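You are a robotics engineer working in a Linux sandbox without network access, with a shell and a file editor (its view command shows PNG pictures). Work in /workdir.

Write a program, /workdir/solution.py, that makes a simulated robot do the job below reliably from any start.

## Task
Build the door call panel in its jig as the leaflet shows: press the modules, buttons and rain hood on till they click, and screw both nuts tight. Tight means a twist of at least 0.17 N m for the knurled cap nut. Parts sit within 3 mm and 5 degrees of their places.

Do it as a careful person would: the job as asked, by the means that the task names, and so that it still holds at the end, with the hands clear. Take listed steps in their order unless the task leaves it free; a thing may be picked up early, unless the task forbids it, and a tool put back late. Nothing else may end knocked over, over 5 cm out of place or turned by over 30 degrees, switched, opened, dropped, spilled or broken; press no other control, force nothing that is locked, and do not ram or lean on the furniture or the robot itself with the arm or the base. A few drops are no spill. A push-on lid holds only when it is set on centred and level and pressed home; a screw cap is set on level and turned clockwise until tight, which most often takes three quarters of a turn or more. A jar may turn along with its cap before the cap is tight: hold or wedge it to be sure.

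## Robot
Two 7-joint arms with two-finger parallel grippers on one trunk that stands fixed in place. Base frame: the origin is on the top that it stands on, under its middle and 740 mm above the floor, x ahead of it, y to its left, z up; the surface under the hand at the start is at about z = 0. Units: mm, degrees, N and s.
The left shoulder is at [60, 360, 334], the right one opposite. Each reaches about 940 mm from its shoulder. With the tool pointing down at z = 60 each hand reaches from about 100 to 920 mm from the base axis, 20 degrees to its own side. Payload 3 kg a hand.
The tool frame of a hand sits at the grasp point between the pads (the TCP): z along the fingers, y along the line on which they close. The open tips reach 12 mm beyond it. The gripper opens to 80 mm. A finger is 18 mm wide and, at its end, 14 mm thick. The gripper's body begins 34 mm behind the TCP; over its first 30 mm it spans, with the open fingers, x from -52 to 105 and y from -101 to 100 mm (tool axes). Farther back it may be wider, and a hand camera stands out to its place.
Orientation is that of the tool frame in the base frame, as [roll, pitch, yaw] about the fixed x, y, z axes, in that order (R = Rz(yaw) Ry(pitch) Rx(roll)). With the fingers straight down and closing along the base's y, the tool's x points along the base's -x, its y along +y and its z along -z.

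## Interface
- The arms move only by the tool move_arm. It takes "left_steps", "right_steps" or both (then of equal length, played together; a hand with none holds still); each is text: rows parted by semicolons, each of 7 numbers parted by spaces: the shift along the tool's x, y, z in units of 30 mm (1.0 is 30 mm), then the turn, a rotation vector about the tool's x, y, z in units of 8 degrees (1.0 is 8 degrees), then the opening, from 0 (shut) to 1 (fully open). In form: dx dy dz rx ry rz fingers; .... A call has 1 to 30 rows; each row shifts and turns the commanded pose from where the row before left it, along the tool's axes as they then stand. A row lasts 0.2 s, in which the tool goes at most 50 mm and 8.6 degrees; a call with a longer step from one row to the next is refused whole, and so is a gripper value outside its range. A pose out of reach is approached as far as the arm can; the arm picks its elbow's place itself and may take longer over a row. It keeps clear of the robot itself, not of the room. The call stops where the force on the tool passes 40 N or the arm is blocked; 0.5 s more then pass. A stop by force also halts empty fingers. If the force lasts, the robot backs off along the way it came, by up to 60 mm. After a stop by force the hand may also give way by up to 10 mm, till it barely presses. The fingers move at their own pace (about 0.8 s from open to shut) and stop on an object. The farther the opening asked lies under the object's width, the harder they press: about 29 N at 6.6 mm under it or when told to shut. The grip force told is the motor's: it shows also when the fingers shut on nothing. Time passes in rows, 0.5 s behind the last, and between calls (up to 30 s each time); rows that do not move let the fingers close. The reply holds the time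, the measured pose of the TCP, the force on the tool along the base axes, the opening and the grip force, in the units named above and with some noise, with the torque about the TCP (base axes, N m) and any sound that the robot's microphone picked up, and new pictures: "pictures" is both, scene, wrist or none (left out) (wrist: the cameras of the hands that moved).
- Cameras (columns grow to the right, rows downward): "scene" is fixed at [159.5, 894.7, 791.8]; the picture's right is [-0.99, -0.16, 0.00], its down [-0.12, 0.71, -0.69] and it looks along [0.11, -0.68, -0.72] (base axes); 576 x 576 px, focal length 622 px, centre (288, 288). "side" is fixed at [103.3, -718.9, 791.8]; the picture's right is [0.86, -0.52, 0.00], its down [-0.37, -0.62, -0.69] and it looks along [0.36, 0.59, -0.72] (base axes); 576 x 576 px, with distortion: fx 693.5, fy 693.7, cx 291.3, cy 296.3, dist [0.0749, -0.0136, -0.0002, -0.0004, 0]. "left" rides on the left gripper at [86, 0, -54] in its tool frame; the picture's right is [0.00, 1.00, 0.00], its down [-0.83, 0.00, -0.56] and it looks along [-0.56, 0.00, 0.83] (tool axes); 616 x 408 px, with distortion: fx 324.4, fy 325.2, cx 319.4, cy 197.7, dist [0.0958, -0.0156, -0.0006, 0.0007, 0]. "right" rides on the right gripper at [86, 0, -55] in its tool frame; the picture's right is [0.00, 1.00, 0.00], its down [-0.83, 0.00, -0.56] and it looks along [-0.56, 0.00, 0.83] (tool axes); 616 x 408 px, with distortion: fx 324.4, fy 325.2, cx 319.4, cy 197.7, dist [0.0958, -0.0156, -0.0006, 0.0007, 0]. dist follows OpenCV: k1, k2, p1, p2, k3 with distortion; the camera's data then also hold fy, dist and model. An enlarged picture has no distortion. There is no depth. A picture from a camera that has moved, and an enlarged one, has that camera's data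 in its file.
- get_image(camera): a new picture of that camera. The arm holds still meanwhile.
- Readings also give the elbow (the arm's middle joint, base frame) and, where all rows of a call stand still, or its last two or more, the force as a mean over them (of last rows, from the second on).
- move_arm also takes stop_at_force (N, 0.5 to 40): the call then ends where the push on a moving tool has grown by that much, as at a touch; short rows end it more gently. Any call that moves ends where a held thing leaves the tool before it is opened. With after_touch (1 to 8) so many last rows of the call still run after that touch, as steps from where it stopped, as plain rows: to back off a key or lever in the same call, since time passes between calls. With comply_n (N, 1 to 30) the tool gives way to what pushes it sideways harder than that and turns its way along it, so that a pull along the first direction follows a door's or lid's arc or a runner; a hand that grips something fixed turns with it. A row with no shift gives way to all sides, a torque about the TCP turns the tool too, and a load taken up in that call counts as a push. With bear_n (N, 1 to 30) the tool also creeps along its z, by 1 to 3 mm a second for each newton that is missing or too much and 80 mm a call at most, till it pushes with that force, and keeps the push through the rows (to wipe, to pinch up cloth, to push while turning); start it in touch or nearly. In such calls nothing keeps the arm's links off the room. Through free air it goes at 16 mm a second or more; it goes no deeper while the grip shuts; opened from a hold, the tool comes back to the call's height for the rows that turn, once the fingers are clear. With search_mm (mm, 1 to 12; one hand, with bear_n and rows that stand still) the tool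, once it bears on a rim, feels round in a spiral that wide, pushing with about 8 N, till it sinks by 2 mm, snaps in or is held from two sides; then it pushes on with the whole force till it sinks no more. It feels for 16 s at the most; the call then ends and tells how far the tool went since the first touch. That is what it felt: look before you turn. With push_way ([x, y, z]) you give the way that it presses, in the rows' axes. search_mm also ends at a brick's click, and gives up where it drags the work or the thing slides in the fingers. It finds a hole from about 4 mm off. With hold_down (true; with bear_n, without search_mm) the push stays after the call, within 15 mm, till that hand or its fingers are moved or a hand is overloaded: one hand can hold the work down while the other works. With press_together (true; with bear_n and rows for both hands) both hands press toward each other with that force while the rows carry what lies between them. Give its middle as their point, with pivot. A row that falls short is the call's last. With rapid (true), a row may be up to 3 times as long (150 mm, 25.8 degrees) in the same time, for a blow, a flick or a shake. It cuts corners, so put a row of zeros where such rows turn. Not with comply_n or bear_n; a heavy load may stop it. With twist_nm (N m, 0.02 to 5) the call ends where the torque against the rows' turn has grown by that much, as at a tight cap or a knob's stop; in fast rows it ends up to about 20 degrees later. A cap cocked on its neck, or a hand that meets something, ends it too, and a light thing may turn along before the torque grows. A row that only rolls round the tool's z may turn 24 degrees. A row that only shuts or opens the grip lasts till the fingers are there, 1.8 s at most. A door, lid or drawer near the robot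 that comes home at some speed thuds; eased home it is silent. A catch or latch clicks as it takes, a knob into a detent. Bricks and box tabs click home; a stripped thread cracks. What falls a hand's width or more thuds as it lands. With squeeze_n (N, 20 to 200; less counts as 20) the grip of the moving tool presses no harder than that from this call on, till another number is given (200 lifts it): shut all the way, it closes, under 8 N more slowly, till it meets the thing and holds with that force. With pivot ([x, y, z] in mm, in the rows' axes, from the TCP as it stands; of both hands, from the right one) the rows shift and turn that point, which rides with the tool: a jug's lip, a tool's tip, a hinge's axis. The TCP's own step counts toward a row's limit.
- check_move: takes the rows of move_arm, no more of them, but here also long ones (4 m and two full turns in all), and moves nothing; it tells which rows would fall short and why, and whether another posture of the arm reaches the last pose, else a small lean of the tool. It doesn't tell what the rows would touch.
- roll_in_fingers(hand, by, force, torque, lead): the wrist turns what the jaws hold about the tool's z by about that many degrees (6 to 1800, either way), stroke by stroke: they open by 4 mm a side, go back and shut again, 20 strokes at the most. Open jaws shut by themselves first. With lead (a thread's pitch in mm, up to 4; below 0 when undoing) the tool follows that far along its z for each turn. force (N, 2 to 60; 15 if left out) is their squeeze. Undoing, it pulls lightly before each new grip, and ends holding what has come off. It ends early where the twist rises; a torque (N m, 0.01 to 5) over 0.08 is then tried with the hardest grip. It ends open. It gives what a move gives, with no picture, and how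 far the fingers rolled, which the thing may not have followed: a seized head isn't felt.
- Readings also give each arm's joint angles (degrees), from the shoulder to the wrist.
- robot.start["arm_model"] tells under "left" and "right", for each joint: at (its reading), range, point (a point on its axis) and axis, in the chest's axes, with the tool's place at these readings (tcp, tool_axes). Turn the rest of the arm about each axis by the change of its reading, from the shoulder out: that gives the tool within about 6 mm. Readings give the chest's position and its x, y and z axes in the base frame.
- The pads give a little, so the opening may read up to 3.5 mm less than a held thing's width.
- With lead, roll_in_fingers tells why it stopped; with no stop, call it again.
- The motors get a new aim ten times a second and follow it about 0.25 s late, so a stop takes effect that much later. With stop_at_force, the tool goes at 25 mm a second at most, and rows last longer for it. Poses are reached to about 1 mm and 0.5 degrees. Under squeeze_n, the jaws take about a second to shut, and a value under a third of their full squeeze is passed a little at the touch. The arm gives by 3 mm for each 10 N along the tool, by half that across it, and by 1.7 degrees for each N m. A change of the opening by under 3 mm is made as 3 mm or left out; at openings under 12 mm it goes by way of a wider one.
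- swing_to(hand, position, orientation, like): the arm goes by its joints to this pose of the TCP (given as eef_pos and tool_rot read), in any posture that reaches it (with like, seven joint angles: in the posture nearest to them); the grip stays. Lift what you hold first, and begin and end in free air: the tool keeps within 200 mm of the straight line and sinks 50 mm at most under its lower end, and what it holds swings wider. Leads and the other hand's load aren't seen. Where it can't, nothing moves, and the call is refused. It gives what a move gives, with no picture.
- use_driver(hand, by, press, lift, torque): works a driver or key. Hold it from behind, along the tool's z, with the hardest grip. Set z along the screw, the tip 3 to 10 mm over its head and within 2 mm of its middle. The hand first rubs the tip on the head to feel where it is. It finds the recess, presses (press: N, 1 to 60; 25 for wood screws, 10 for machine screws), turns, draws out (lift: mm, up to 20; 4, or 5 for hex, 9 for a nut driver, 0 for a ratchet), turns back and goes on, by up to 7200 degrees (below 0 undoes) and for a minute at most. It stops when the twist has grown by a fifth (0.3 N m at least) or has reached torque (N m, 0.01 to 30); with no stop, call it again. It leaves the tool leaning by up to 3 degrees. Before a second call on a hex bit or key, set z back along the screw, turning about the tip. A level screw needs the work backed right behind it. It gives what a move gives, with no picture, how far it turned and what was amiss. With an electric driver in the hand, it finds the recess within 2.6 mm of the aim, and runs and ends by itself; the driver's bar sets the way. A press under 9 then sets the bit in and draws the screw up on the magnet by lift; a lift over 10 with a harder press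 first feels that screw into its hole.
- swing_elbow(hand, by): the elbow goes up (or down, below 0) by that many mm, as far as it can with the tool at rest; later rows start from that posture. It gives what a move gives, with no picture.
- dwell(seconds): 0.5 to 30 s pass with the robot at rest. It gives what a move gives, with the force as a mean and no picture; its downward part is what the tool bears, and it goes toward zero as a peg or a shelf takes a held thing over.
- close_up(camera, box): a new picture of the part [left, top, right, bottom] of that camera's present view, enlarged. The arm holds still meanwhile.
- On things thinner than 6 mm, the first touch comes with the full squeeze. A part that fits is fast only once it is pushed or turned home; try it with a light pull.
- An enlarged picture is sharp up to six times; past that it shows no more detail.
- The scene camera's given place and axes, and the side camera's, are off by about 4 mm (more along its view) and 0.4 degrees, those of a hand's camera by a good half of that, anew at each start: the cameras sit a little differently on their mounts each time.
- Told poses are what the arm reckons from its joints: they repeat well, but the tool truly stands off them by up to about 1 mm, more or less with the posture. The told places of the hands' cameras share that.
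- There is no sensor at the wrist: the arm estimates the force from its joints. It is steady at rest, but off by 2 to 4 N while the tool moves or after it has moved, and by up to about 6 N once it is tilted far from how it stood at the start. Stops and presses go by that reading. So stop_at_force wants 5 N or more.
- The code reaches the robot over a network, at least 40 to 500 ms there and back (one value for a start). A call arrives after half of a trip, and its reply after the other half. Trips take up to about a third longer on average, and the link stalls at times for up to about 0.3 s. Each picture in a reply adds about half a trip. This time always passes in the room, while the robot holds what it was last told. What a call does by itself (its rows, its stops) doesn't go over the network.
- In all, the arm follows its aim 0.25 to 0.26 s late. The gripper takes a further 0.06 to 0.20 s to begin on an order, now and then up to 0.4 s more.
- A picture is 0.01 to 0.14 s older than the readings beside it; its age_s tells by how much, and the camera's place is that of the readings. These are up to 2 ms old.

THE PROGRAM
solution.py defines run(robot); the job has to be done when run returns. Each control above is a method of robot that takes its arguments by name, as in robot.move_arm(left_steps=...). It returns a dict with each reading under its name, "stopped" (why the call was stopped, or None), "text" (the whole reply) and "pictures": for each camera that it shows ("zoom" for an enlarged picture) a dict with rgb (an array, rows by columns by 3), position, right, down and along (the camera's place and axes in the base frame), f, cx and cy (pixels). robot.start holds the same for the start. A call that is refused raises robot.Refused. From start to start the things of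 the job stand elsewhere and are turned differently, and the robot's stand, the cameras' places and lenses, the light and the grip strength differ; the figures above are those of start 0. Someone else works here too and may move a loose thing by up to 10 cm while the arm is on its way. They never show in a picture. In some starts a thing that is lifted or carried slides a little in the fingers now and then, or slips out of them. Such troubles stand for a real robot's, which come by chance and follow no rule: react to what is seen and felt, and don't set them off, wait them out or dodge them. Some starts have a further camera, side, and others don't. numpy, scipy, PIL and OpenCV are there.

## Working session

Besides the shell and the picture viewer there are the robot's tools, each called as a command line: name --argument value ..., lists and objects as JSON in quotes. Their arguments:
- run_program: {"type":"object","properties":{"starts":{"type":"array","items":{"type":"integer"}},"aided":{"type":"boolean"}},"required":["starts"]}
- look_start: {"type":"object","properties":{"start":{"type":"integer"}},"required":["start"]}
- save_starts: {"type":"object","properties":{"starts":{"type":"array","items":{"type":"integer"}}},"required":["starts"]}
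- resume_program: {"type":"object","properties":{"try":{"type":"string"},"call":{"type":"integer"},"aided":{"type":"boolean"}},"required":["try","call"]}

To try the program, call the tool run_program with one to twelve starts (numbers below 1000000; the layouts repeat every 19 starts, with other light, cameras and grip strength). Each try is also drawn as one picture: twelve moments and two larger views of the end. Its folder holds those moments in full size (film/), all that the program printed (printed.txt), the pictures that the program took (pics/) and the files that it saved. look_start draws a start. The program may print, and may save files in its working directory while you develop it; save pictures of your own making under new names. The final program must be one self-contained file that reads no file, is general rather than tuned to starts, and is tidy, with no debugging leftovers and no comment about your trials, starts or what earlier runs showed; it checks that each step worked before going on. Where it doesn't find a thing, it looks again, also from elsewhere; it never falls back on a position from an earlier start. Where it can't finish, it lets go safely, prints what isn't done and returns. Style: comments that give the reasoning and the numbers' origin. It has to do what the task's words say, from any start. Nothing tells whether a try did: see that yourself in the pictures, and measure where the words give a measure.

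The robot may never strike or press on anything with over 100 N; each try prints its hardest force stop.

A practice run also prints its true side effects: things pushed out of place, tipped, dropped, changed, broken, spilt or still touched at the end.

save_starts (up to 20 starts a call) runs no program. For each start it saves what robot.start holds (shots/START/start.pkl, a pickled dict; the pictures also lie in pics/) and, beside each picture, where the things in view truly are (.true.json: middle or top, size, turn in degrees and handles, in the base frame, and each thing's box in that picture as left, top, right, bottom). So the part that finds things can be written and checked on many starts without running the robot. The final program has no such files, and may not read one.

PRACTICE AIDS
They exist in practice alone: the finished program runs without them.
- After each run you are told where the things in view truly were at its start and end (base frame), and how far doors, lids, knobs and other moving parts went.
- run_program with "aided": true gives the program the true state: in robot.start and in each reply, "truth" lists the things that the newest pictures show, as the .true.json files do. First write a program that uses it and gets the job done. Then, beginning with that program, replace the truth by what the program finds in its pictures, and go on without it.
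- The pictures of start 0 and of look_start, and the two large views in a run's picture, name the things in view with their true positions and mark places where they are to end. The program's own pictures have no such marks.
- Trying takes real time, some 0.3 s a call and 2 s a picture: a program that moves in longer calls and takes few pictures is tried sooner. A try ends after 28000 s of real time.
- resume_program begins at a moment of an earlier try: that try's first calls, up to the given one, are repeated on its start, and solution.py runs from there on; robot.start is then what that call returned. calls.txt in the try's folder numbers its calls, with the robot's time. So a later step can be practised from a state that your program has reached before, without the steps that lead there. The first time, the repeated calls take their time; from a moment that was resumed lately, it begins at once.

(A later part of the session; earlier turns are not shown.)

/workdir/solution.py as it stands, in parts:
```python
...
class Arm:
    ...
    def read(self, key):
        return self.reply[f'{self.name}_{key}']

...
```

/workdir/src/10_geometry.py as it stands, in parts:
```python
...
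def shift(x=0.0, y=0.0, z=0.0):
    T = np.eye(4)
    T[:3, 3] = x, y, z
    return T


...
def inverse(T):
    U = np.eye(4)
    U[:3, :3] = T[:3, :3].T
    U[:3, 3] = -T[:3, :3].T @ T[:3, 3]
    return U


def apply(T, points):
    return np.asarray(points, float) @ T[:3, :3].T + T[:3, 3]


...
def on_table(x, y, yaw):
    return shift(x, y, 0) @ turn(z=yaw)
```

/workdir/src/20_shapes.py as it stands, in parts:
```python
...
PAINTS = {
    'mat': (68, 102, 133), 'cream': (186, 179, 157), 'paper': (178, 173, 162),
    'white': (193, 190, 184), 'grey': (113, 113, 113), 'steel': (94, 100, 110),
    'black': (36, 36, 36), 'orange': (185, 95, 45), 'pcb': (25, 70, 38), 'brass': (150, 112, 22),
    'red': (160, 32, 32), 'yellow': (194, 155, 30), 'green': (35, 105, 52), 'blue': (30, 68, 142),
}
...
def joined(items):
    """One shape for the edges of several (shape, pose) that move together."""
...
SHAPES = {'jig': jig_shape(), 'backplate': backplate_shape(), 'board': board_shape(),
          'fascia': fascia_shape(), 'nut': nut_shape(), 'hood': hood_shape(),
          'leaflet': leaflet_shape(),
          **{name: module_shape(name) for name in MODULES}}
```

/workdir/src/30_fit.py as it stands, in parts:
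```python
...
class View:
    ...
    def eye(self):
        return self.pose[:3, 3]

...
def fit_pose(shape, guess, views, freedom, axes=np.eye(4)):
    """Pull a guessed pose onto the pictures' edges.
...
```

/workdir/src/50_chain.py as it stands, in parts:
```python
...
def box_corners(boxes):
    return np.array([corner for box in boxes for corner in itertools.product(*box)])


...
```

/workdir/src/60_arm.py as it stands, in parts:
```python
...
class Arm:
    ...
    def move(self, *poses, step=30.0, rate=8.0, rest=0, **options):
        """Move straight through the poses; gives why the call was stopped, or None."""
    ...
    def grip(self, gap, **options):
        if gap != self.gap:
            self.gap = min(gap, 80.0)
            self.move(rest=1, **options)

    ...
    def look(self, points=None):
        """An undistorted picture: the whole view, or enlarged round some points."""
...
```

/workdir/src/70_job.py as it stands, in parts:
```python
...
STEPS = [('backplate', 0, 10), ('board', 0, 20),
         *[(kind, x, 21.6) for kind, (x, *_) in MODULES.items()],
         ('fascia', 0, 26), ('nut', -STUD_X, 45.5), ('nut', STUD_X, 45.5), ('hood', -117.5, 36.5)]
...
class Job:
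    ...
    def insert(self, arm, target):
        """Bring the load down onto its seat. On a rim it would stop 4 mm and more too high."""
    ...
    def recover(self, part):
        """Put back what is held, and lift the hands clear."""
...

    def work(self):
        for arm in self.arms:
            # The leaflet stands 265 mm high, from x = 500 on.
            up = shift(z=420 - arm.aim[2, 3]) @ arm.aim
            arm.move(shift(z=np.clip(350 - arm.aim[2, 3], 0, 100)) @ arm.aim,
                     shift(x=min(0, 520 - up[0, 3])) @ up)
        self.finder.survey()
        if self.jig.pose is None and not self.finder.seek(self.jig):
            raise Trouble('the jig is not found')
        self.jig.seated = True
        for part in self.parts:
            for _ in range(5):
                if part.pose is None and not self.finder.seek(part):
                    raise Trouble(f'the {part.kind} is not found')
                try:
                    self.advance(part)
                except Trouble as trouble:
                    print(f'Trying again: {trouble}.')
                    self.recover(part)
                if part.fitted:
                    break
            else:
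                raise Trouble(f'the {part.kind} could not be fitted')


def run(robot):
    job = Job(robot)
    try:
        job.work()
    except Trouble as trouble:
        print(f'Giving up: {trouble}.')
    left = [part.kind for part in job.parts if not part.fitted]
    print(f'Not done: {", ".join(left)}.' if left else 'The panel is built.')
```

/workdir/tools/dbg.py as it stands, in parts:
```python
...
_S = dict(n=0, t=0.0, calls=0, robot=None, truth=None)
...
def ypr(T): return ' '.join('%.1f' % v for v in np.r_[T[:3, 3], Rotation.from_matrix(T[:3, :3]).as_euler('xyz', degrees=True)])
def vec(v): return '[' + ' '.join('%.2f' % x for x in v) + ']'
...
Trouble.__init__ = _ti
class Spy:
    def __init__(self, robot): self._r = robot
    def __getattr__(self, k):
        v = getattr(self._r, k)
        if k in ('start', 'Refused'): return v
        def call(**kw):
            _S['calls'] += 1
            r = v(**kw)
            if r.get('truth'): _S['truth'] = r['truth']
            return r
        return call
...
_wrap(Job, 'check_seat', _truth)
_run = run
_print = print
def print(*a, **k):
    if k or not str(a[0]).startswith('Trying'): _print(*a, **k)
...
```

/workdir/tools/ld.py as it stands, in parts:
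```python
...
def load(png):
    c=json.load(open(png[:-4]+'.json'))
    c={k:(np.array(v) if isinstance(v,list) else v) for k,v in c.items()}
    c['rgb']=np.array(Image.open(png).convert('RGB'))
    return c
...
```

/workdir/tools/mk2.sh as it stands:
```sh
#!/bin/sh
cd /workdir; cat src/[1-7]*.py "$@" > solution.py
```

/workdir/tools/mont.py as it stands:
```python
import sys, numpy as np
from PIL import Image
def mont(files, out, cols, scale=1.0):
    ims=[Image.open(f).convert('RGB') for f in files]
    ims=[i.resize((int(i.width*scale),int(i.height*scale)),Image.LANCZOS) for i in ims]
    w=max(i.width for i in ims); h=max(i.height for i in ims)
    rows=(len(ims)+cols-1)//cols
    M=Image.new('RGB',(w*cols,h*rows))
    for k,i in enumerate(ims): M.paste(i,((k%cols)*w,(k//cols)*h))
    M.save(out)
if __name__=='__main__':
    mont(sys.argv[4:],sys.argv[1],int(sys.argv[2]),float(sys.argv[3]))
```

```bash
cd /workdir; grep -v identify runs/028_start18/log.txt | cut -c1-190 | tail -n +4
```

```text
  58   87.2 PLAN backplate cpu 15 right cost 1.2 w 48 lean 0/0 G -60.0 0.0 16.0 180.0 0.0 0.0 -> seat
  65   98.2   fit view_seat panel sup 0.83 by [-3.32 0.79 -1.90 0.00 0.02 0.25] 253.0 50.1 -1.9 -0.0 0.0 -89.8
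  70  103.2   confirm backplate score 0.55 paint 0.62 by [1.41 1.11 -0.48 -0.01 0.04 -0.03] 342.2 40.3 -0.2 -0.1 -0.2 -95.6
  74  111.1     grip r z 15.4 F [-1.2, 0.3, -1.0] M [-0.08, -0.26, 0.11] o 47.8 38.0 
  80  118.0   fit view_load backplate sup 0.89 by [-0.09 -0.63 -0.13 0.45 -0.22 -0.46] 
  83  125.1     touch r z 31.1 F [0.3, -1.0, -3.9] M [0.14, 0.04, 0.1] o 47.8 37.9 STOP
  83  125.1   lower 7.35 off [1.24 -0.28 7.35 -0.08 0.04 0.04]
  85  126.6   fit view_load backplate sup 0.88 by [-0.01 0.00 0.12 -0.10 -0.14 0.00] 
  88  133.3     touch r z 32.4 F [1.2, -1.1, -1.2] M [0.21, -0.05, 0.24] o 47.8 38.3 STOP
  88  133.3   lower 8.68 off [-0.33 -0.20 8.68 -0.04 0.14 0.14]
  89  137.4     insert r z 25.4 F [0.5, -1.0, -0.5] M [-0.16, -0.13, 0.08] o 47.8 37.6 STOP the right tool went since the first touch: [1.9, -1.3, -6.7] stopped in row 4 (right hand): it san
  92  140.8   fit check_seat backplate sup 0.76 by [-0.28 0.19 0.91 -0.14 0.09 0.07] 252.7 50.3 9.0 -0.1 -0.1 -89.7
  92  140.8   truth panel backplate [255.0, 51.0, 31.0] -90.0 0 mine [252.76 50.35 30.51] -89.7
  92  140.8 PLAN board cpu 16 right cost 3.3 w 28 lean 0/0 G -29.5 0.0 22.6 180.0 0.0 0.0 -> seat
  98  146.6   fit view_seat panel sup 0.74 by [-0.30 0.15 -0.89 -0.01 0.00 0.00] 252.4 50.5 9.1 -0.0 -0.0 -89.7
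 106  156.0   confirm board score 0.49 paint 0.54 by [-3.63 -2.92 -0.47 0.01 0.02 0.23] 319.2 326.6 0.0 0.0 0.1 -50.8
 110  164.1     grip r z 23.1 F [-0.5, -0.4, -1.0] M [0.08, -0.1, 0.07] o 27.0 38.0 
 117  172.7   fit view_load board sup 0.70 by [0.41 -0.26 0.07 -0.35 -0.15 -0.72] 
 120  179.8     touch r z 48.1 F [2.1, -0.8, 0.0] M [0.09, -0.03, 0.14] o 27.0 37.8 STOP
 120  179.8   lower 6.40 off [1.65 0.27 6.40 0.06 -0.15 0.13]
 122  181.4   fit view_load board sup 0.72 by [-0.42 -0.22 0.63 0.17 -0.72 -0.05] 
 125  188.3     touch r z 49.1 F [-1.2, -0.1, -0.7] M [-0.15, -0.25, -0.01] o 27.0 37.8 STOP
 125  188.3   lower 7.14 off [-1.43 0.30 7.14 0.09 0.38 -0.02]
 126  192.9     insert r z 42.9 F [0.0, -0.3, -0.9] M [0.05, -0.05, 0.13] o 27.0 38.6 STOP the right tool went since the first touch: [3.4, -2.3, -6.2] stopped in row 4 (right hand): it sank
 129  195.8   fit check_seat board sup 0.76 by [-0.33 -2.16 0.66 0.30 0.14 0.02] 252.1 48.3 19.8 -0.1 0.3 -89.7
 129  195.8   truth long bus board [255.0, 50.0, 29.0] -90.0 0 mine [252.43 50.46 27.41] -89.7
 129  195.8 PLAN camera cpu 17 right cost 0.4 w 30 lean 0/0 G -0.0 0.0 21.5 180.0 0.0 0.0 -> seat
 136  204.0   fit view_seat panel sup 0.74 by [0.52 -2.39 -0.26 -0.00 -0.00 0.04] 253.0 48.1 9.7 0.0 -0.0 -89.7
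 142  211.5   confirm camera score 0.71 paint 0.75 by [0.98 -0.99 0.13 -0.00 0.01 0.01] 457.1 -262.3 0.2 -0.0 0.0 -72.0
 146  218.7     grip r z 21.7 F [0.6, -1.5, 0.2] M [0.19, 0.14, 0.19] o 29.3 37.8 
 154  228.7   fit view_load camera sup 0.74 by [0.27 -0.08 -0.57 -0.20 -0.29 -0.08] 
 157  236.9     touch r z 44.7 F [2.9, -0.8, -0.1] M [0.06, -0.1, 0.07] o 29.3 37.9 STOP
 157  236.9   lower 2.44 off [1.46 -0.34 2.44 -0.01 0.11 -0.25]
 158  239.8     press r z 43.4 F [3.6, 0.0, -0.5] M [0.06, -0.06, 0.05] o 29.3 38.5 STOP heard: snap
 161  242.6   fit check_seat camera sup 0.83 by [-0.60 -0.36 0.91 -0.14 0.15 -0.12] 251.8 146.2 22.2 -0.1 -0.1 -89.8
 161  242.6   truth camera module [255.0, 148.0, 35.0] 90.0 0 mine [252.40 146.56 33.84] -89.7
 161  242.6 PLAN speaker cpu 19 right cost 0.9 w 30 lean 0/0 G -0.0 0.0 21.5 180.0 0.0 0.0 -> seat
 167  249.7   fit view_seat panel sup 0.60 by [-0.28 0.23 -0.05 -0.00 -0.01 0.12] 252.7 48.3 10.0 0.0 -0.0 -89.6
 174  257.7   confirm speaker score 0.82 paint 0.89 by [1.30 0.87 0.36 -0.00 0.00 0.01] 360.0 -207.9 0.4 -0.0 -0.0 -119.8
 178  265.2     grip r z 21.8 F [-0.4, -1.0, -0.4] M [0.17, -0.1, 0.21] o 29.3 38.0 
 184  271.7   fit view_load speaker sup 0.74 by [-0.76 -0.07 -0.49 -0.27 0.22 0.03] 
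 187  278.8     touch r z 47.5 F [-0.2, -1.5, -0.6] M [0.08, -0.26, 0.19] o 29.3 38.1 STOP
 187  278.8   lower 4.95 off [1.27 0.45 4.95 -0.12 0.08 0.02]
 189  280.3   fit view_load speaker sup 0.73 by [0.07 -0.00 -0.04 0.01 0.01 -0.04] 
 192  287.3     touch r z 49.9 F [-0.6, -1.1, -1.4] M [0.23, -0.1, 0.11] o 29.3 37.9 STOP
 192  287.3   lower 7.39 off [-1.23 0.28 7.39 -0.13 0.17 0.06]
 193  296.3     insert r z 44.8 F [-0.7, -1.7, 0.7] M [0.15, -0.25, 0.17] o 29.3 37.7 STOP the right tool went since the first touch: [5.6, 0.6, -4.8] stopped in row 4 (right hand): it sank 
 194  298.7     press r z 43.8 F [-0.3, -1.7, -2.2] M [0.24, -0.07, 0.1] o 29.3 37.9 STOP heard: snap
 197  301.4   fit check_seat speaker sup 0.62 by [0.32 0.01 1.46 -0.33 0.31 0.01] 252.5 108.8 23.0 -0.3 -0.3 -89.5
 197  301.4   truth speaker module [257.0, 111.0, 35.0] 90.0 0 mine [252.19 108.79 34.05] -89.6
 197  301.4 PLAN red cpu 23 right cost 4.9 w 30 lean -30/45 G -10.7 0.0 17.9 180.0 -60.0 0.0 -> 510.0 -260.0 0.0 0.0 0.0 120.0
 204  313.9   confirm red score 0.70 paint 0.78 by [1.70 -1.65 0.18 0.01 0.02 0.23] 472.2 -192.1 9.3 -142.5 90.0 -164.0
 208  321.3     grip r z 20.5 F [0.7, -0.5, 1.2] M [0.07, 0.0, 0.2] o 29.4 38.2 
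 216  333.6   fit view_load red sup 0.88 by [1.07 -0.12 0.43 -0.15 -0.32 -0.12] 
 219  341.8     touch r z 22.1 F [0.8, -2.1, 0.7] M [0.32, 0.05, 0.21] o 29.4 38.1 STOP
 219  341.8   lower 0.15 off [-0.16 -0.18 0.15 0.04 -0.11 0.15]
 221  344.5 PLAN red cpu 24 left cost 0.4 w 30 lean 0/0 G -0.0 0.0 21.5 180.0 0.0 0.0 -> seat
 237  374.3   fit view_seat panel sup 0.38 by [0.50 2.36 0.48 -0.01 -0.00 0.00] 253.2 50.7 10.5 0.0 -0.0 -89.5
 244  383.5   confirm red score 0.83 paint 0.92 by [2.65 -3.05 0.37 0.01 0.01 0.01] 512.6 -263.1 0.4 -0.0 -0.0 120.0
 248  390.9     grip l z 22.0 F [0.3, -1.7, 1.8] M [0.04, 0.02, -0.19] o 29.3 37.8 
 257  402.1   fit view_load red sup 0.74 by [0.80 0.02 0.01 -0.12 0.30 0.05] 
 260  409.3     touch l z 50.2 F [-0.3, -2.1, 1.5] M [0.08, 0.06, -0.12] o 29.3 38.2 STOP
 260  409.3   lower 6.61 off [-0.04 0.02 6.61 -0.08 0.09 -0.00]
 262  410.9   fit view_load red sup 0.74 by [0.04 0.03 -0.08 -0.11 0.02 0.05] 
 265  417.7     touch l z 50.1 F [0.2, -0.4, 1.6] M [-0.03, 0.12, -0.13] o 29.3 37.8 STOP
 265  417.7   lower 6.59 off [-0.45 -0.54 6.59 -0.06 -0.03 -0.06]
 266  425.6     insert l z 43.8 F [2.3, -1.4, 1.7] M [-0.05, 0.13, -0.06] o 29.3 38.4 STOP the left tool went since the first touch: [2.4, 1.5, -6.1] heard: snap stopped in row 4 (left hand)
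 267  427.9     press l z 43.5 F [0.0, -1.5, 5.0] M [0.01, -0.07, -0.02] o 29.3 38.0 STOP
 270  431.1   fit check_seat red sup 0.70 by [2.31 0.34 0.44 0.03 0.37 -0.17] 255.4 59.5 22.5 0.4 -0.0 90.3
 270  431.1   truth red flat button [255.0, 59.0, 35.0] -89.0 0 mine [253.11 59.16 34.58] 90.5
 270  431.1 PLAN yellow cpu 27 right cost 5.1 w 30 lean -30/45 G -9.0 0.0 16.9 180.0 -60.0 0.0 -> 490.0 -420.0 0.0 0.0 0.0 150.0
 285  460.8   confirm yellow score 0.30 paint 0.33 by [4.14 -1.41 0.02 -0.01 0.02 0.23] 422.7 -342.5 9.1 141.0 90.0 -171.3
 285  460.8 TROUBLE the yellow is not where it was
 293  476.3 PLAN yellow cpu 31 left cost 5.0 w 30 lean -30/45 G -9.0 0.0 16.9 180.0 -60.0 0.0 -> 490.0 -340.0 0.0 0.0 0.0 -60.0
 314  516.1   confirm yellow score 0.31 paint 0.35 by [5.06 1.66 -0.28 -0.01 0.02 -0.12] 424.4 -339.5 8.9 150.8 90.0 -161.8
 318  523.4     grip l z 18.1 F [0.3, -0.6, 2.5] M [0.02, 0.18, -0.17] o 29.3 38.1 
 327  534.0   fit view_load yellow sup 0.87 by [0.11 0.00 0.16 -0.06 0.14 0.06] 
 330  542.3     touch l z 21.6 F [-0.1, -0.5, -0.1] M [-0.14, -0.08, 0.11] o 29.3 38.5 STOP
 330  542.3   lower 0.52 off [-0.12 -0.39 0.52 -0.09 -0.13 -0.11]
 332  545.0 PLAN yellow cpu 33 right cost 0.5 w 30 lean 0/0 G -0.0 0.0 21.5 180.0 0.0 180.0 -> seat
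 354  586.1   fit view_seat panel sup 0.59 by [-0.80 -1.13 -0.12 0.00 -0.02 0.00] 252.4 49.5 9.9 0.0 0.0 -89.5
 361  596.0   confirm yellow score 0.79 paint 0.88 by [-1.71 1.57 0.09 0.02 0.00 1.85] 488.3 -338.4 0.1 0.0 0.0 -58.1
 365  603.6     grip r z 21.9 F [0.8, -0.9, 0.0] M [0.2, -0.01, 0.31] o 29.3 37.8 
 373  614.3   fit view_load yellow sup 0.75 by [1.94 -0.14 -0.05 -0.07 0.27 -0.09] 
 376  621.7     touch r z 47.6 F [2.5, 0.2, 0.7] M [0.06, -0.09, -0.03] o 29.3 37.8 STOP
 376  621.7   lower 4.66 off [0.80 0.33 4.66 0.13 -0.32 -0.17]
 378  623.2   fit view_load yellow sup 0.71 by [0.08 -0.02 -0.13 0.06 -0.11 -0.09] 
 381  630.1     touch r z 48.5 F [2.2, -0.7, 0.0] M [0.13, 0.07, 0.13] o 29.3 37.6 STOP
 381  630.1   lower 5.70 off [0.20 0.81 5.70 -0.26 0.12 0.02]
 382  638.7     insert r z 45.2 F [-1.1, -0.3, -1.9] M [0.19, -0.15, 0.12] o 29.3 37.9 STOP the right tool went since the first touch: [4.7, 0.0, -3.4] stopped in row 4 (right hand): it sank
 383  641.3     press r z 43.4 F [-0.3, 0.3, -2.5] M [0.03, -0.06, 0.02] o 29.3 37.7 STOP heard: snap
 386  644.1   fit check_seat yellow sup 0.78 by [1.58 -0.66 0.52 -0.37 0.23 0.20] 254.1 35.4 22.0 0.2 0.4 90.7
 386  644.1   truth yellow flat button [257.0, 37.0, 35.0] -90.0 0 mine [252.48 36.03 33.98] 90.5
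 386  644.1 PLAN green cpu 38 right cost 7.3 w 30 lean -30/45 G -9.0 0.0 16.9 180.0 -60.0 0.0 -> 190.0 -200.0 0.0 0.0 0.0 -90.0
 395  661.5   confirm green score 0.63 paint 0.73 by [4.50 0.92 0.05 -0.02 -0.01 0.12] 182.3 -89.2 9.3 159.5 90.0 -62.0
 399  668.8     grip r z 18.8 F [0.0, 0.4, -2.4] M [-0.26, -0.23, 0.11] o 29.4 37.8 
 403  675.5 TROUBLE the right arm has no clear way
 411  685.4   fit view_load green sup 0.88 by [1.39 -0.13 0.04 -0.14 -0.09 -0.14] 
 414  693.2     touch r z 18.6 F [0.8, 0.7, -2.0] M [-0.05, -0.12, -0.02] o 29.4 37.9 STOP
 414  693.2   lower -0.41 off [-1.16 0.78 -0.41 0.02 0.05 0.09]
 416  696.3 PLAN green cpu 42 right cost 6.5 w 30 lean -30/45 G -9.0 0.0 16.9 180.0 -60.0 0.0 -> 190.0 -200.0 0.0 0.0 0.0 -150.0
 424  708.6   confirm green score 0.64 paint 0.74 by [0.07 -0.53 -0.02 -0.01 -0.01 0.28] 182.4 -89.7 9.3 165.0 89.9 -56.2
 428  715.9     grip r z 18.7 F [0.1, 1.0, -1.8] M [0.0, -0.19, 0.06] o 29.4 38.0 
 432  722.7 TROUBLE the right arm has no clear way
 440  732.6   fit view_load green sup 0.88 by [1.27 -0.11 0.12 -0.13 -0.21 -0.08] 
 443  740.4     touch r z 18.6 F [0.0, 1.0, -2.7] M [-0.12, -0.17, 0.11] o 29.4 38.0 STOP
 443  740.4   lower -0.43 off [-0.65 0.71 -0.43 0.03 -0.10 -0.10]
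 445  743.1 PLAN green cpu 46 right cost 6.5 w 30 lean -30/45 G -9.0 0.0 16.9 180.0 -60.0 0.0 -> 190.0 -200.0 0.0 0.0 0.0 -120.0
 453  755.6   confirm green score 0.64 paint 0.73 by [0.83 -0.30 -0.05 -0.01 -0.01 -0.05] 183.2 -90.0 9.2 167.4 89.9 -53.8
 457  762.9     grip r z 18.5 F [0.0, 0.4, -2.1] M [-0.13, -0.13, 0.19] o 29.4 37.7 
 461  769.8 TROUBLE the right arm has no clear way
 469  779.4   fit view_load green sup 0.87 by [1.43 -0.13 -0.17 -0.08 -0.26 -0.17] 
 472  787.0     touch r z 18.6 F [1.2, 1.0, -1.4] M [-0.1, 0.05, 0.0] o 29.4 38.4 STOP
 472  787.0   lower -0.22 off [-0.61 0.17 -0.22 -0.18 -0.22 0.31]
 474  789.6 PLAN green cpu 51 right cost 6.7 w 30 lean -30/45 G -9.0 0.0 16.9 180.0 -60.0 0.0 -> 110.0 -80.0 0.0 0.0 0.0 180.0
 482  801.6   confirm green score 0.64 paint 0.73 by [0.62 -0.96 0.06 -0.01 -0.01 0.05] 183.8 -90.9 9.3 169.8 89.9 -51.3
 486  808.9     grip r z 18.7 F [0.5, 0.4, -1.6] M [-0.11, -0.11, 0.08] o 29.4 38.0 
 490  815.7 TROUBLE the right arm has no clear way
 498  825.8   fit view_load green sup 0.87 by [1.98 -0.13 -0.20 0.01 -0.21 -0.23] 
 501  833.5     touch r z 18.7 F [0.3, -0.1, -1.9] M [0.03, -0.16, 0.2] o 29.4 37.9 STOP
 501  833.5   lower -0.41 off [-0.17 0.68 -0.41 0.17 -0.04 0.01]
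 503  836.7 PLAN green cpu 55 right cost 7.2 w 30 lean -30/45 G -9.0 0.0 16.9 180.0 -60.0 0.0 -> 110.0 -80.0 0.0 0.0 0.0 150.0
 511  848.9   confirm green score 0.63 paint 0.71 by [0.92 -0.44 -0.18 -0.01 -0.01 -0.00] 184.8 -91.4 9.1 170.5 89.9 -50.7
 515  856.2     grip r z 18.3 F [0.5, 1.0, -1.7] M [-0.06, -0.16, 0.15] o 29.4 38.4 
 519  863.0 TROUBLE the right arm has no clear way
 527  873.1   fit view_load green sup 0.86 by [1.43 -0.12 -0.45 -0.11 0.00 -0.15] 
 530  880.9     touch r z 18.2 F [0.1, 1.6, -3.6] M [-0.23, -0.27, 0.02] o 29.4 37.9 STOP
 530  880.9   lower -0.18 off [-0.62 0.65 -0.18 0.17 -0.13 0.25]
 532  883.6 TROUBLE the green could not be fitted
 532  883.6 END cpu 56
```

```bash
cd /workdir/runs/028_start18; head -3 log.txt; python3 ../../tools/mont.py /workdir/view/m.png 2 1.0 o00*fit_mount* o0154_view_load* o0161_check_seat* o0257_view_load* o0270_check*; ls pics | head -5
```

```text
  11   21.1   fit fit_mount panel sup 0.94 by [0.19 1.00 0.05 -0.01 0.01 0.01] 
  30   54.3   fit fit_mount panel sup 0.92 by [-2.63 1.84 -2.64 -0.01 -0.04 -0.08] 
  36   61.3   fit chart_mat leaflet sup 0.73 by [-1.49 -1.99 2.40 -0.10 0.07 0.75] 668.5 23.0 2.4 -0.1 -0.1 -93.3
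000_left.json
000_left.png
000_right.json
000_right.png
000_scene.json
```

View /workdir/view/m.png

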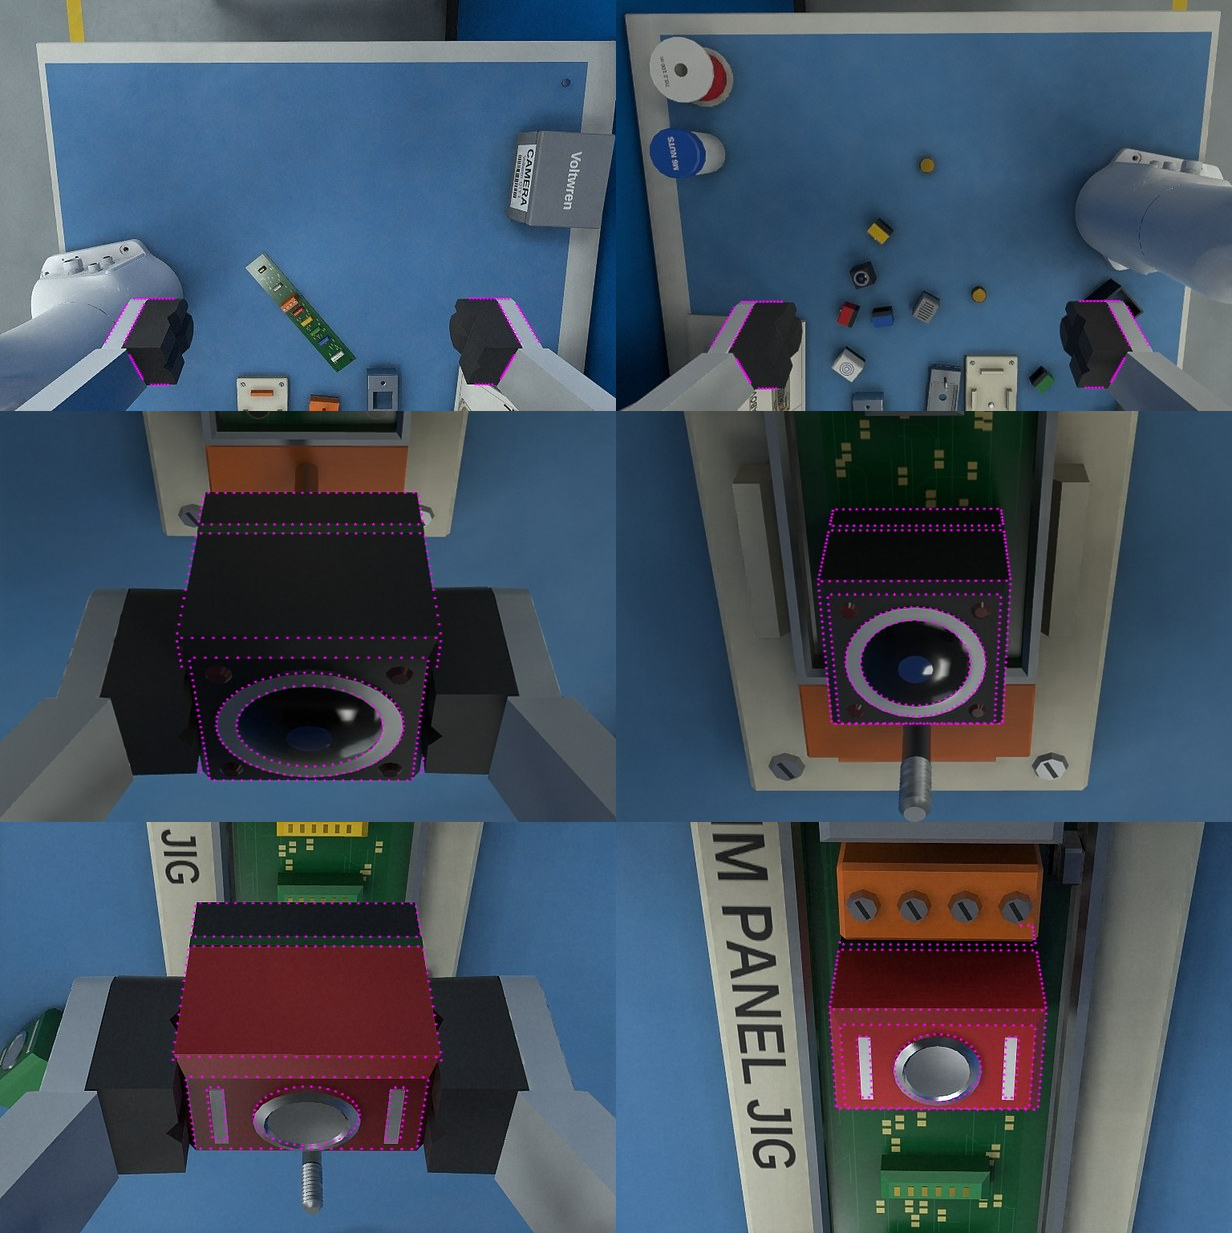

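```bash
cd /workdir; sed -n 190,198p runs/028_start18/calls.txt; cat > tools/exp1.py <<'EOF'

def run(robot):
    job = Job(Spy(robot)); arm = job.arms[1]
    arm.mount = shift(2.63, -1.84, 2.64)
    arm.mat = np.array(PAINTS['mat'], float)
    seat = on_table(256, 50, -90)
    panel = joined([(SHAPES[k], shift(x, 0, z)) for k, x, z in STEPS[:4]] + [(SHAPES['jig'], np.eye(4))])
    jig = SHAPES['jig']
    def shot(tag):
        v = arm.look()
        v.blockers += [(SHAPES[k], seat @ shift(x, 0, z)) for k, x, z in STEPS[:4]]
        T, s = fit_pose(jig, on_table(254, 50, -90), [v], [2.5, 2.5, 1, .05, .05, .5])
        M, s2 = fit_pose(SHAPES['speaker'], seat @ shift(-60.5, 0, 21.6), [arm.look(apply(seat @ shift(-60.5, 0, 21.6), box_corners(SHAPES['speaker'].bounds + (-12, 12))))], [2.5, 2.5, 1, .3, .3, .5])
        print(tag, 'tcp', ypr(arm.pose), '| v.tool', vec(v.tool[:3, 3]), '| jig', ypr(T), '%.2f' % s, '| spk', vec(M[:3, 3]), '%.2f' % s2)
    shot('seated')
    arm.grip(38)
    shot('open')
    for dz in (15, 20, 25, 60, 100, -100, -60, -25, -20):
        arm.move(shift(z=dz) @ arm.aim, step=15); shot(dz)
    arm.move(shift(z=40) @ arm.aim)
    for dx in (30, -30, -30, 30):
        arm.move(shift(x=dx) @ arm.aim); shot('x%d' % dx)
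EOF
tools/mk2.sh tools/dbg.py tools/exp1.py
```

```text
190 281.6 s move_arm
191 283.6 s move_arm
192 287.3 s move_arm
193 296.3 s move_arm
194 298.7 s move_arm
195 299.9 s move_arm
196 301.4 s move_arm
197 301.6 s close_up
198 305.7 s move_arm
```

resume_program --try "028_start18" --call 194

```text
start 18: the program crashed; ended at 299 s after 0 calls; force stops 0; side effects: cp speaker is still touched; picture: runs/029_start18/film.png
truly, at the start (base frame, mm): panel backplate middle [345.0, 41.0, 21.0], turned -96.0 degrees; long bus board middle [322.0, 329.0, 9.0], turned -51.0 degrees; panel fascia middle [456.0, 91.0, 10.0], turned -89.0 degrees; camera module middle [460.0, -260.0, 13.0], turned 108.0 degrees; speaker module middle [363.0, -207.0, 13.0], turned 60.0 degrees; red flat button middle [487.0, -194.0, 9.0], turned -22.0 degrees; yellow flat button middle [432.0, -330.0, 9.0], turned 47.0 degrees; green flat button middle [173.0, -79.0, 9.0], turned 138.0 degrees; blue flat button middle [431.0, -190.0, 9.0], turned 97.0 degrees; reader module middle [489.0, -110.0, 13.0], turned 141.0 degrees; knurled cap nut middle [279.0, -226.0, 7.0], turned -1.0 degrees; knurled cap nut middle [359.0, -431.0, 7.0], turned 85.0 degrees; rain hood middle [70.0, -211.0, 17.0], turned 42.0 degrees; leaflet middle [666.0, 24.0, 133.0], turned -93.0 degrees; sealed screw tub middle [696.0, -450.0, 32.0], turned -86.0 degrees
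truly, at the end (base frame, mm): panel backplate middle [257.0, 51.0, 31.0], turned -90.0 degrees; long bus board middle [257.0, 51.0, 29.0], turned -90.0 degrees; panel fascia middle [456.0, 91.0, 10.0], turned -89.0 degrees; camera module middle [257.0, 149.0, 35.0], turned 90.0 degrees; speaker module middle [257.0, 111.0, 35.0], turned 90.0 degrees; red flat button middle [487.0, -194.0, 9.0], turned -22.0 degrees; yellow flat button middle [432.0, -330.0, 9.0], turned 47.0 degrees; green flat button middle [173.0, -79.0, 9.0], turned 138.0 degrees; blue flat button middle [431.0, -190.0, 9.0], turned 97.0 degrees; reader module middle [489.0, -110.0, 13.0], turned 141.0 degrees; knurled cap nut middle [359.0, -431.0, 7.0], turned 85.0 degrees; rain hood middle [70.0, -211.0, 17.0], turned 42.0 degrees; leaflet middle [666.0, 24.0, 133.0], turned -93.0 degrees
Traceback (most recent call last):
  File "solution.py", line 1964, in run
    job = Job(Spy(robot)); arm = job.arms[1]
  File "solution.py", line 1628, in __init__
    self.arms = left, right = [Arm(robot, name, self.room) for name in ('left', 'right')]
                               ~~~^^^^^^^^^^^^^^^^^^^^^^^^
  File "solution.py", line 1042, in __init__
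    picture = robot.start['pictures'][name]
              ~~~~~~~~~~~~~~~~~~~~~~~^^^^^^
KeyError: 'left'
```

```bash
cd /workdir; python3 - <<'EOF'
p='tools/dbg.py'; s=open(p).read()
s=s.replace("""class Spy:
    def __init__(self, robot): self._r = robot
""","""class Spy:
    def __init__(self, robot):
        self._r = robot
        if 'left' not in (robot.start.get('pictures') or {}) or 'right' not in robot.start['pictures']:
            pics = {n: robot.get_image(camera=n)['pictures'][n] for n in ('left', 'right')}
            self.start = {**robot.start, 'pictures': pics}
""")
s=s.replace("""_run = run
""","""import pickle, base64
def _dump(job):
    r = job.room
    st = dict(things=[{k: v for k, v in vars(t).items() if k != 'shape'} for t in (*r.things, r.leaflet)], room={k: v for k, v in vars(r).items() if k not in ('things', 'leaflet')},
              arms=[dict(mount=a.mount, mat=a.mat, aim=a.aim, gap=a.gap, camera=a.camera) for a in job.arms])
    pickle.dump(st, open('state_%04d.pkl' % _S['calls'], 'wb'))
def _restore(job, st):
    r = job.room
    for t, d in zip((*r.things, r.leaflet), st['things']): vars(t).update(d)
    vars(r).update(st['room'])
    for a, d in zip(job.arms, st['arms']): vars(a).update(d)
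_advance = Job.advance
def advance(self, part): _dump(self); return _advance(self, part)
Job.advance = advance
_run = run
""")
open(p,'w').write(s)
p='src/70_job.py'; s=open(p).read()
s=s.replace("""    def work(self):
        for arm in self.arms:""","""    def explore(self):
        for arm in self.arms:""")
s=s.replace("""        self.jig.seated = True
        for part in self.parts:
            for _ in range(5):
                if part.pose is None""","""        self.jig.seated = True

    def build(self):
        for part in self.parts:
            for _ in range(6):
                if part.fitted:
                    break
                if part.pose is None""")
s=s.replace("""                    self.recover(part)
                if part.fitted:
                    break
            else:""","""                    self.recover(part)
            else:""")
s=s.replace("        job.work()\n","        job.explore()\n        job.build()\n")
open(p,'w').write(s)
EOF
cat > tools/res.py <<'EOF'
"""res.py RUN CALL [extra.py]: build solution.py to go on from the state saved at that call."""
import sys, base64, subprocess
run, call = sys.argv[1], int(sys.argv[2])
b = base64.b64encode(open('/workdir/runs/%s/state_%04d.pkl' % (run, call), 'rb').read()).decode()
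open('/tmp/res_tail.py', 'w').write('''
_STATE = pickle.loads(base64.b64decode(%r))
_S['calls'] = %d
Job.explore = lambda self: _restore(self, _STATE)
''' % (b, call))
subprocess.run(['/workdir/tools/mk2.sh', 'tools/dbg.py', '/tmp/res_tail.py', *sys.argv[3:]])
EOF
tools/mk2.sh tools/dbg.py tools/exp1.py
```

```text
(no output)
```

resume_program --try "028_start18" --call 194

```text
start 18: the program ran to its end; ended at 329 s after 47 calls; force stops 0; side effects: none; picture: runs/030_start18/film.png
truly, at the start (base frame, mm): panel backplate middle [345.0, 41.0, 21.0], turned -96.0 degrees; long bus board middle [322.0, 329.0, 9.0], turned -51.0 degrees; panel fascia middle [456.0, 91.0, 10.0], turned -89.0 degrees; camera module middle [460.0, -260.0, 13.0], turned 108.0 degrees; speaker module middle [363.0, -207.0, 13.0], turned 60.0 degrees; red flat button middle [487.0, -194.0, 9.0], turned -22.0 degrees; yellow flat button middle [432.0, -330.0, 9.0], turned 47.0 degrees; green flat button middle [173.0, -79.0, 9.0], turned 138.0 degrees; blue flat button middle [431.0, -190.0, 9.0], turned 97.0 degrees; reader module middle [489.0, -110.0, 13.0], turned 141.0 degrees; knurled cap nut middle [279.0, -226.0, 7.0], turned -1.0 degrees; knurled cap nut middle [359.0, -431.0, 7.0], turned 85.0 degrees; rain hood middle [70.0, -211.0, 17.0], turned 42.0 degrees; leaflet middle [666.0, 24.0, 133.0], turned -93.0 degrees; sealed screw tub middle [696.0, -450.0, 32.0], turned -86.0 degrees
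truly, at the end (base frame, mm): panel backplate middle [257.0, 51.0, 31.0], turned -90.0 degrees; long bus board middle [257.0, 51.0, 29.0], turned -90.0 degrees; panel fascia middle [456.0, 91.0, 10.0], turned -89.0 degrees; camera module middle [257.0, 149.0, 35.0], turned 90.0 degrees; speaker module middle [257.0, 111.0, 35.0], turned 90.0 degrees; red flat button middle [487.0, -194.0, 9.0], turned -22.0 degrees; yellow flat button middle [432.0, -330.0, 9.0], turned 47.0 degrees; green flat button middle [173.0, -79.0, 9.0], turned 138.0 degrees; blue flat button middle [431.0, -190.0, 9.0], turned 97.0 degrees; reader module middle [489.0, -110.0, 13.0], turned 141.0 degrees; knurled cap nut middle [359.0, -431.0, 7.0], turned 85.0 degrees; rain hood middle [70.0, -211.0, 17.0], turned 42.0 degrees; leaflet middle [666.0, 24.0, 133.0], turned -93.0 degrees
seated tcp 256.3 109.2 44.1 180.0 0.3 -89.6 | v.tool [256.31 109.21 44.22] | jig 253.5 49.0 -0.9 0.0 -0.0 -89.6 0.90 | spk [254.39 111.74 22.81] 0.60
open tcp 256.3 109.3 44.5 180.0 0.3 -89.6 | v.tool [256.41 109.21 44.22] | jig 253.5 49.0 -1.0 0.0 -0.0 -89.6 0.90 | spk [254.40 110.09 21.99] 0.69
15 tcp 256.8 108.8 59.0 180.0 0.3 -89.6 | v.tool [256.22 109.04 59.46] | jig 253.3 49.0 -1.1 -0.0 -0.0 -89.7 0.79 | spk [254.24 109.58 22.21] 0.72
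20 tcp 256.4 109.6 78.9 180.0 0.3 -89.6 | v.tool [256.31 110.13 79.15] | jig 253.5 49.5 -1.1 -0.0 -0.0 -89.7 0.74 | spk [254.38 109.70 22.52] 0.71
25 tcp 256.2 109.7 104.0 180.0 0.3 -89.5 | v.tool [256.82 110.11 104.42] | jig 253.3 49.2 -1.4 0.0 -0.0 -89.6 0.83 | spk [254.38 109.68 22.53] 0.74
60 tcp 256.4 110.3 164.7 180.0 0.4 -89.6 | v.tool [256.21 110.23 164.35] | jig 253.3 49.3 -1.8 -0.0 -0.0 -89.6 0.88 | spk [254.32 109.43 22.38] 0.83
100 tcp 256.2 110.3 264.9 180.0 0.4 -89.6 | v.tool [256.24 110.23 264.65] | jig 253.4 49.6 -2.8 -0.0 -0.0 -89.6 0.89 | spk [254.48 109.80 22.05] 0.86
-100 tcp 256.4 110.2 163.7 180.0 0.3 -89.5 | v.tool [256.28 110.19 163.89] | jig 253.3 49.3 -1.8 -0.0 -0.0 -89.6 0.87 | spk [254.20 109.48 22.40] 0.83
-60 tcp 256.6 109.7 104.1 180.0 0.3 -89.6 | v.tool [256.17 109.73 104.54] | jig 253.2 49.1 -1.1 0.0 -0.0 -89.6 0.84 | spk [254.25 109.72 22.39] 0.76
-25 tcp 256.6 110.0 79.4 180.0 0.3 -89.6 | v.tool [256.33 109.51 79.21] | jig 253.5 49.1 -1.2 -0.0 -0.0 -89.7 0.75 | spk [254.45 109.31 22.47] 0.71
-20 tcp 256.5 109.2 59.6 180.0 0.3 -89.6 | v.tool [256.22 109.52 59.22] | jig 253.2 49.2 -1.3 -0.0 -0.0 -89.8 0.79 | spk [254.21 109.85 22.15] 0.72
x30 tcp 287.0 109.9 99.0 179.9 0.3 -89.5 | v.tool [286.79 109.70 98.80] | jig 253.3 48.7 -1.3 -0.0 -0.0 -89.6 0.89 | spk [254.46 109.11 22.33] 0.73
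x-30 tcp 256.8 109.9 99.6 -179.9 0.4 -89.6 | v.tool [256.93 109.83 99.24] | jig 253.5 49.1 -1.4 0.0 -0.0 -89.6 0.83 | spk [254.42 109.34 22.39] 0.76
x-30 tcp 226.8 109.3 99.2 -179.9 0.3 -89.6 | v.tool [226.62 109.71 99.21] | jig 253.6 49.2 -1.4 -0.0 -0.0 -89.6 0.87 | spk [254.11 109.42 22.46] 0.76
x30 tcp 256.3 109.2 99.3 179.9 0.3 -89.5 | v.tool [256.19 108.93 99.45] | jig 253.3 48.8 -1.1 0.0 -0.0 -89.6 0.82 | spk [254.26 109.13 22.63] 0.75
```

```bash
cd /workdir; ls runs/030_start18 | head -8; ls runs/030_start18/pics | head; cat runs/030_start18/pics/*3_zoom.json | head -50 | tr -d ' \n' | cut -c1-600; echo; python3 tools/mont.py view/m.png 2 1.0 runs/030_start18/o000[34]_*.jpg runs/028_start18/o0184* runs/028_start18/o0197*
```

```text
calls.txt
film
film.png
log.txt
o0001_shot_jig.jpg
o0002_shot_speaker.jpg
o0004_shot_jig.jpg
o0005_shot_speaker.jpg
231_left.json
231_left.png
232_right.json
232_right.png
233_zoom.json
233_zoom.png
234_zoom.json
234_zoom.png
236_zoom.json
236_zoom.png
{"position":[256.5,21.5,99.6],"right":[-1.0,-0.007,-0.0003],"down":[-0.0059,0.8233,0.5676],"along":[-0.0038,0.5676,-0.8234],"f":338.2,"cx":318.2,"cy":199.1,"age_s":0.04}{"position":[256.5,22.4,134.4],"right":[-1.0,-0.007,-0.0003],"down":[-0.0059,0.8231,0.5678],"along":[-0.0038,0.5678,-0.8232],"f":680.1,"cx":327.2,"cy":107.8,"age_s":0.034}{"position":[256.4,22.5,319.9],"right":[-1.0,-0.0069,-0.0006],"down":[-0.0061,0.8233,0.5676],"along":[-0.0034,0.5676,-0.8233],"f":1542.3,"cx":326.4,"cy":687.4,"age_s":0.043}
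```

View /workdir/view/m.png

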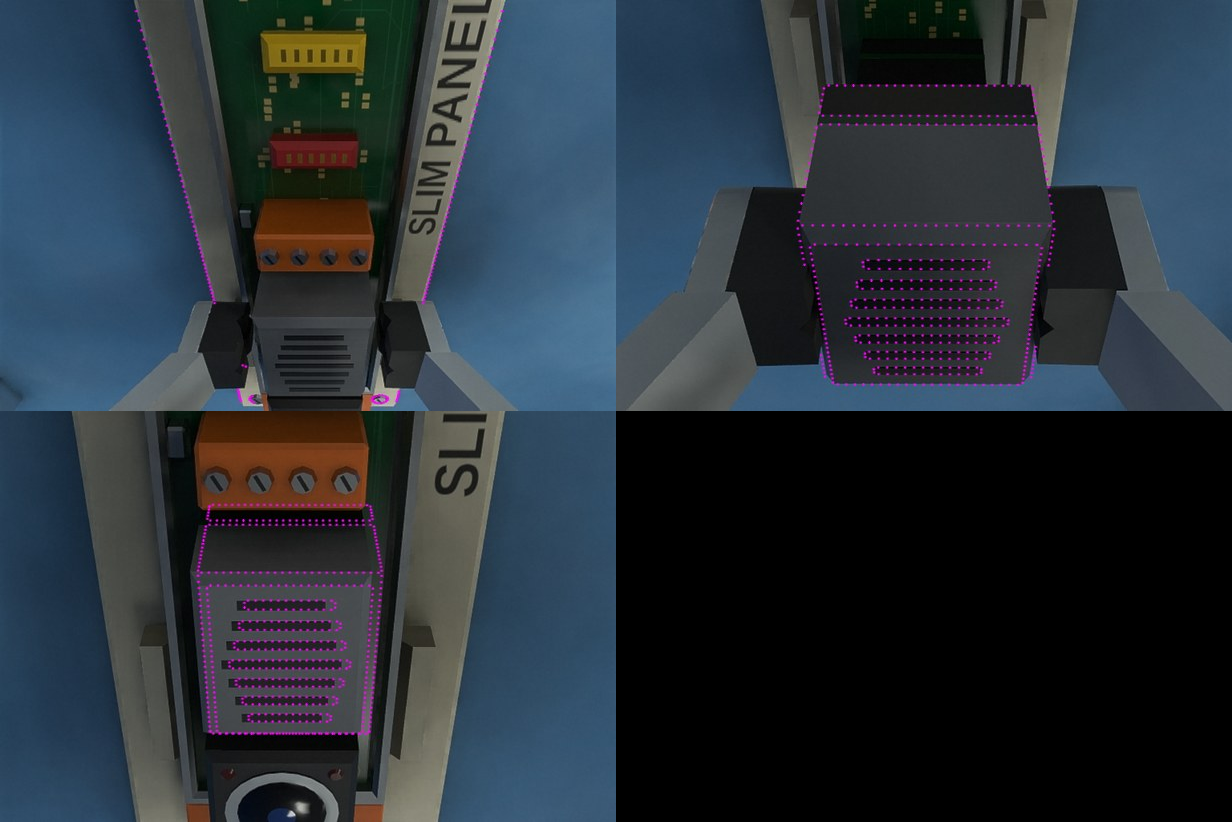

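```bash
cd /workdir; cat runs/028_start18/pics/000_right.json | tr -d ' \n' | cut -c1-400; echo; ls shots | head -30 | tr '\n' ' '; python3 - <<'EOF'
import pickle, glob, numpy as np, sys
sys.path.insert(0,'.')
exec(open('src/10_geometry.py').read())
np.set_printoptions(precision=2, suppress=True)
for f in sorted(glob.glob('shots/*/start.pkl'))[:20]:
    s=pickle.load(open(f,'rb')); out=[]
    for n in ('left','right'):
        T=shift(*s[n+'_eef_pos']); T[:3,:3]=Rotation.from_euler('xyz',s[n+'_tool_rot'],degrees=True).as_matrix()
        p=s['pictures'][n]; C=shift(*p['position']); C[:3,:3]=np.column_stack([p[k] for k in ('right','down','along')])
        M=inverse(T)@C; out+=[M[:3,3], M[:3,0]*57.3, np.degrees(np.arctan2(-M[0,2],M[2,2])).round(2)]
    print(f[6:10],*out)
EOF
```

```text
{"position":[341.5,-362.6,392.5],"right":[-0.0007,1.0,0.0002],"down":[0.8275,0.0005,0.5614],"along":[0.5614,0.0005,-0.8275],"f":324.4,"cx":319.4,"cy":197.7,"fy":325.2,"dist":[0.0958,-0.0156,-0.0006,0.0007,0],"model":"radial","age_s":0.032}

0 1 10 11 12 13 14 15 16 17 18 2 3 4 5 6 7 8 9 0/st [ 85.3    0.1  -54.45] [-0.02 57.3  -0.09] 34.19 [ 84.6   0.  -55.5] [-0.06 57.3  -0.02] 34.16
1/st [ 85.6  -0.2 -54.4] [-0.05 57.3   0.02] 34.17 [ 86.6  -0.9 -55.6] [-0.04 57.3  -0.01] 34.19
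10/s [ 85.3  -0.2 -54.3] [-0.13 57.3   0.11] 34.2 [ 85.2  -1.6 -55.7] [-0.17 57.3   0.14] 34.23
11/s [ 85.4   0.  -54.6] [ 0.03 57.3  -0.03] 34.16 [ 84.6    0.6  -55.45] [-0.03 57.3  -0.01] 34.14
12/s [ 85.6   0.4 -54.4] [-0.04 57.3  -0.02] 34.31 [ 84.8   0.7 -55.5] [-0.07 57.3  -0.05] 34.34
13/s [ 86.1   0.1 -54.3] [-0.01 57.3   0.05] 34.27 [ 86.3   1.6 -55.7] [-0.03 57.3   0.07] 34.23
14/s [ 86.2   -0.44 -54.45] [-0.05 57.3   0.01] 34.27 [ 86.7  -0.2 -55.4] [-0.02 57.3   0.01] 34.22
15/s [ 85.51   0.1  -54.05] [ 0.03 57.3   0.01] 34.26 [ 84.     0.15 -56.15] [-0.   57.3   0.05] 34.2
16/s [ 85.9   0.1 -54.5] [ 0.01 57.3  -0.02] 34.15 [ 86.6    0.9  -55.35] [ 0.01 57.3  -0.07] 34.21
17/s [ 85.3   -0.05 -54.45] [ 0.01 57.3  -0.13] 34.18 [ 84.7    0.35 -55.25] [ 0.02 57.3  -0.06] 34.25
18/s [ 85.3  -0.8 -54.4] [-0.02 57.3  -0.05] 34.2 [ 86.3   -1.65 -56.15] [-0.06 57.3  -0.01] 34.25
2/st [ 85.9   0.2 -54.4] [-0.05 57.3   0.09] 34.22 [ 86.8   1.  -55.6] [-0.05 57.3   0.09] 34.24
3/st [ 85.3   0.1 -54.3] [-0.01 57.3  -0.07] 34.17 [ 84.4  -0.7 -55.8] [-0.05 57.3  -0.03] 34.15
4/st [ 85.5  -0.2 -54.3] [-0.05 57.3  -0.02] 34.17 [ 86.6   -0.95 -55.55] [-0.12 57.3  -0.03] 34.15
5/st [ 86.2   0.2 -54.7] [ 0.06 57.3   0.12] 34.13 [ 87.    1.  -55.6] [-0.01 57.3   0.08] 34.12
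6/st [ 85.2  -0.2 -54.5] [-0.   57.3  -0.15] 34.28 [ 84.6   -0.85 -55.55] [-0.08 57.3  -0.07] 34.3
7/st [ 85.2  -0.1 -54.4] [-0.06 57.3  -0.06] 34.19 [ 84.8   -1.25 -55.8 ] [ 0.02 57.3  -0.07] 34.23
8/st [ 85.4  -0.3 -54.2] [ 0.02 57.3  -0.07] 34.37 [ 85.1  -1.8 -55.8] [-0.04 57.3  -0.07] 34.34
9/st [ 86.1    0.04 -54.3 ] [ 0.05 57.3   0.04] 34.23 [ 87.     1.05 -55.95] [-0.03 57.3   0.01] 34.33
```

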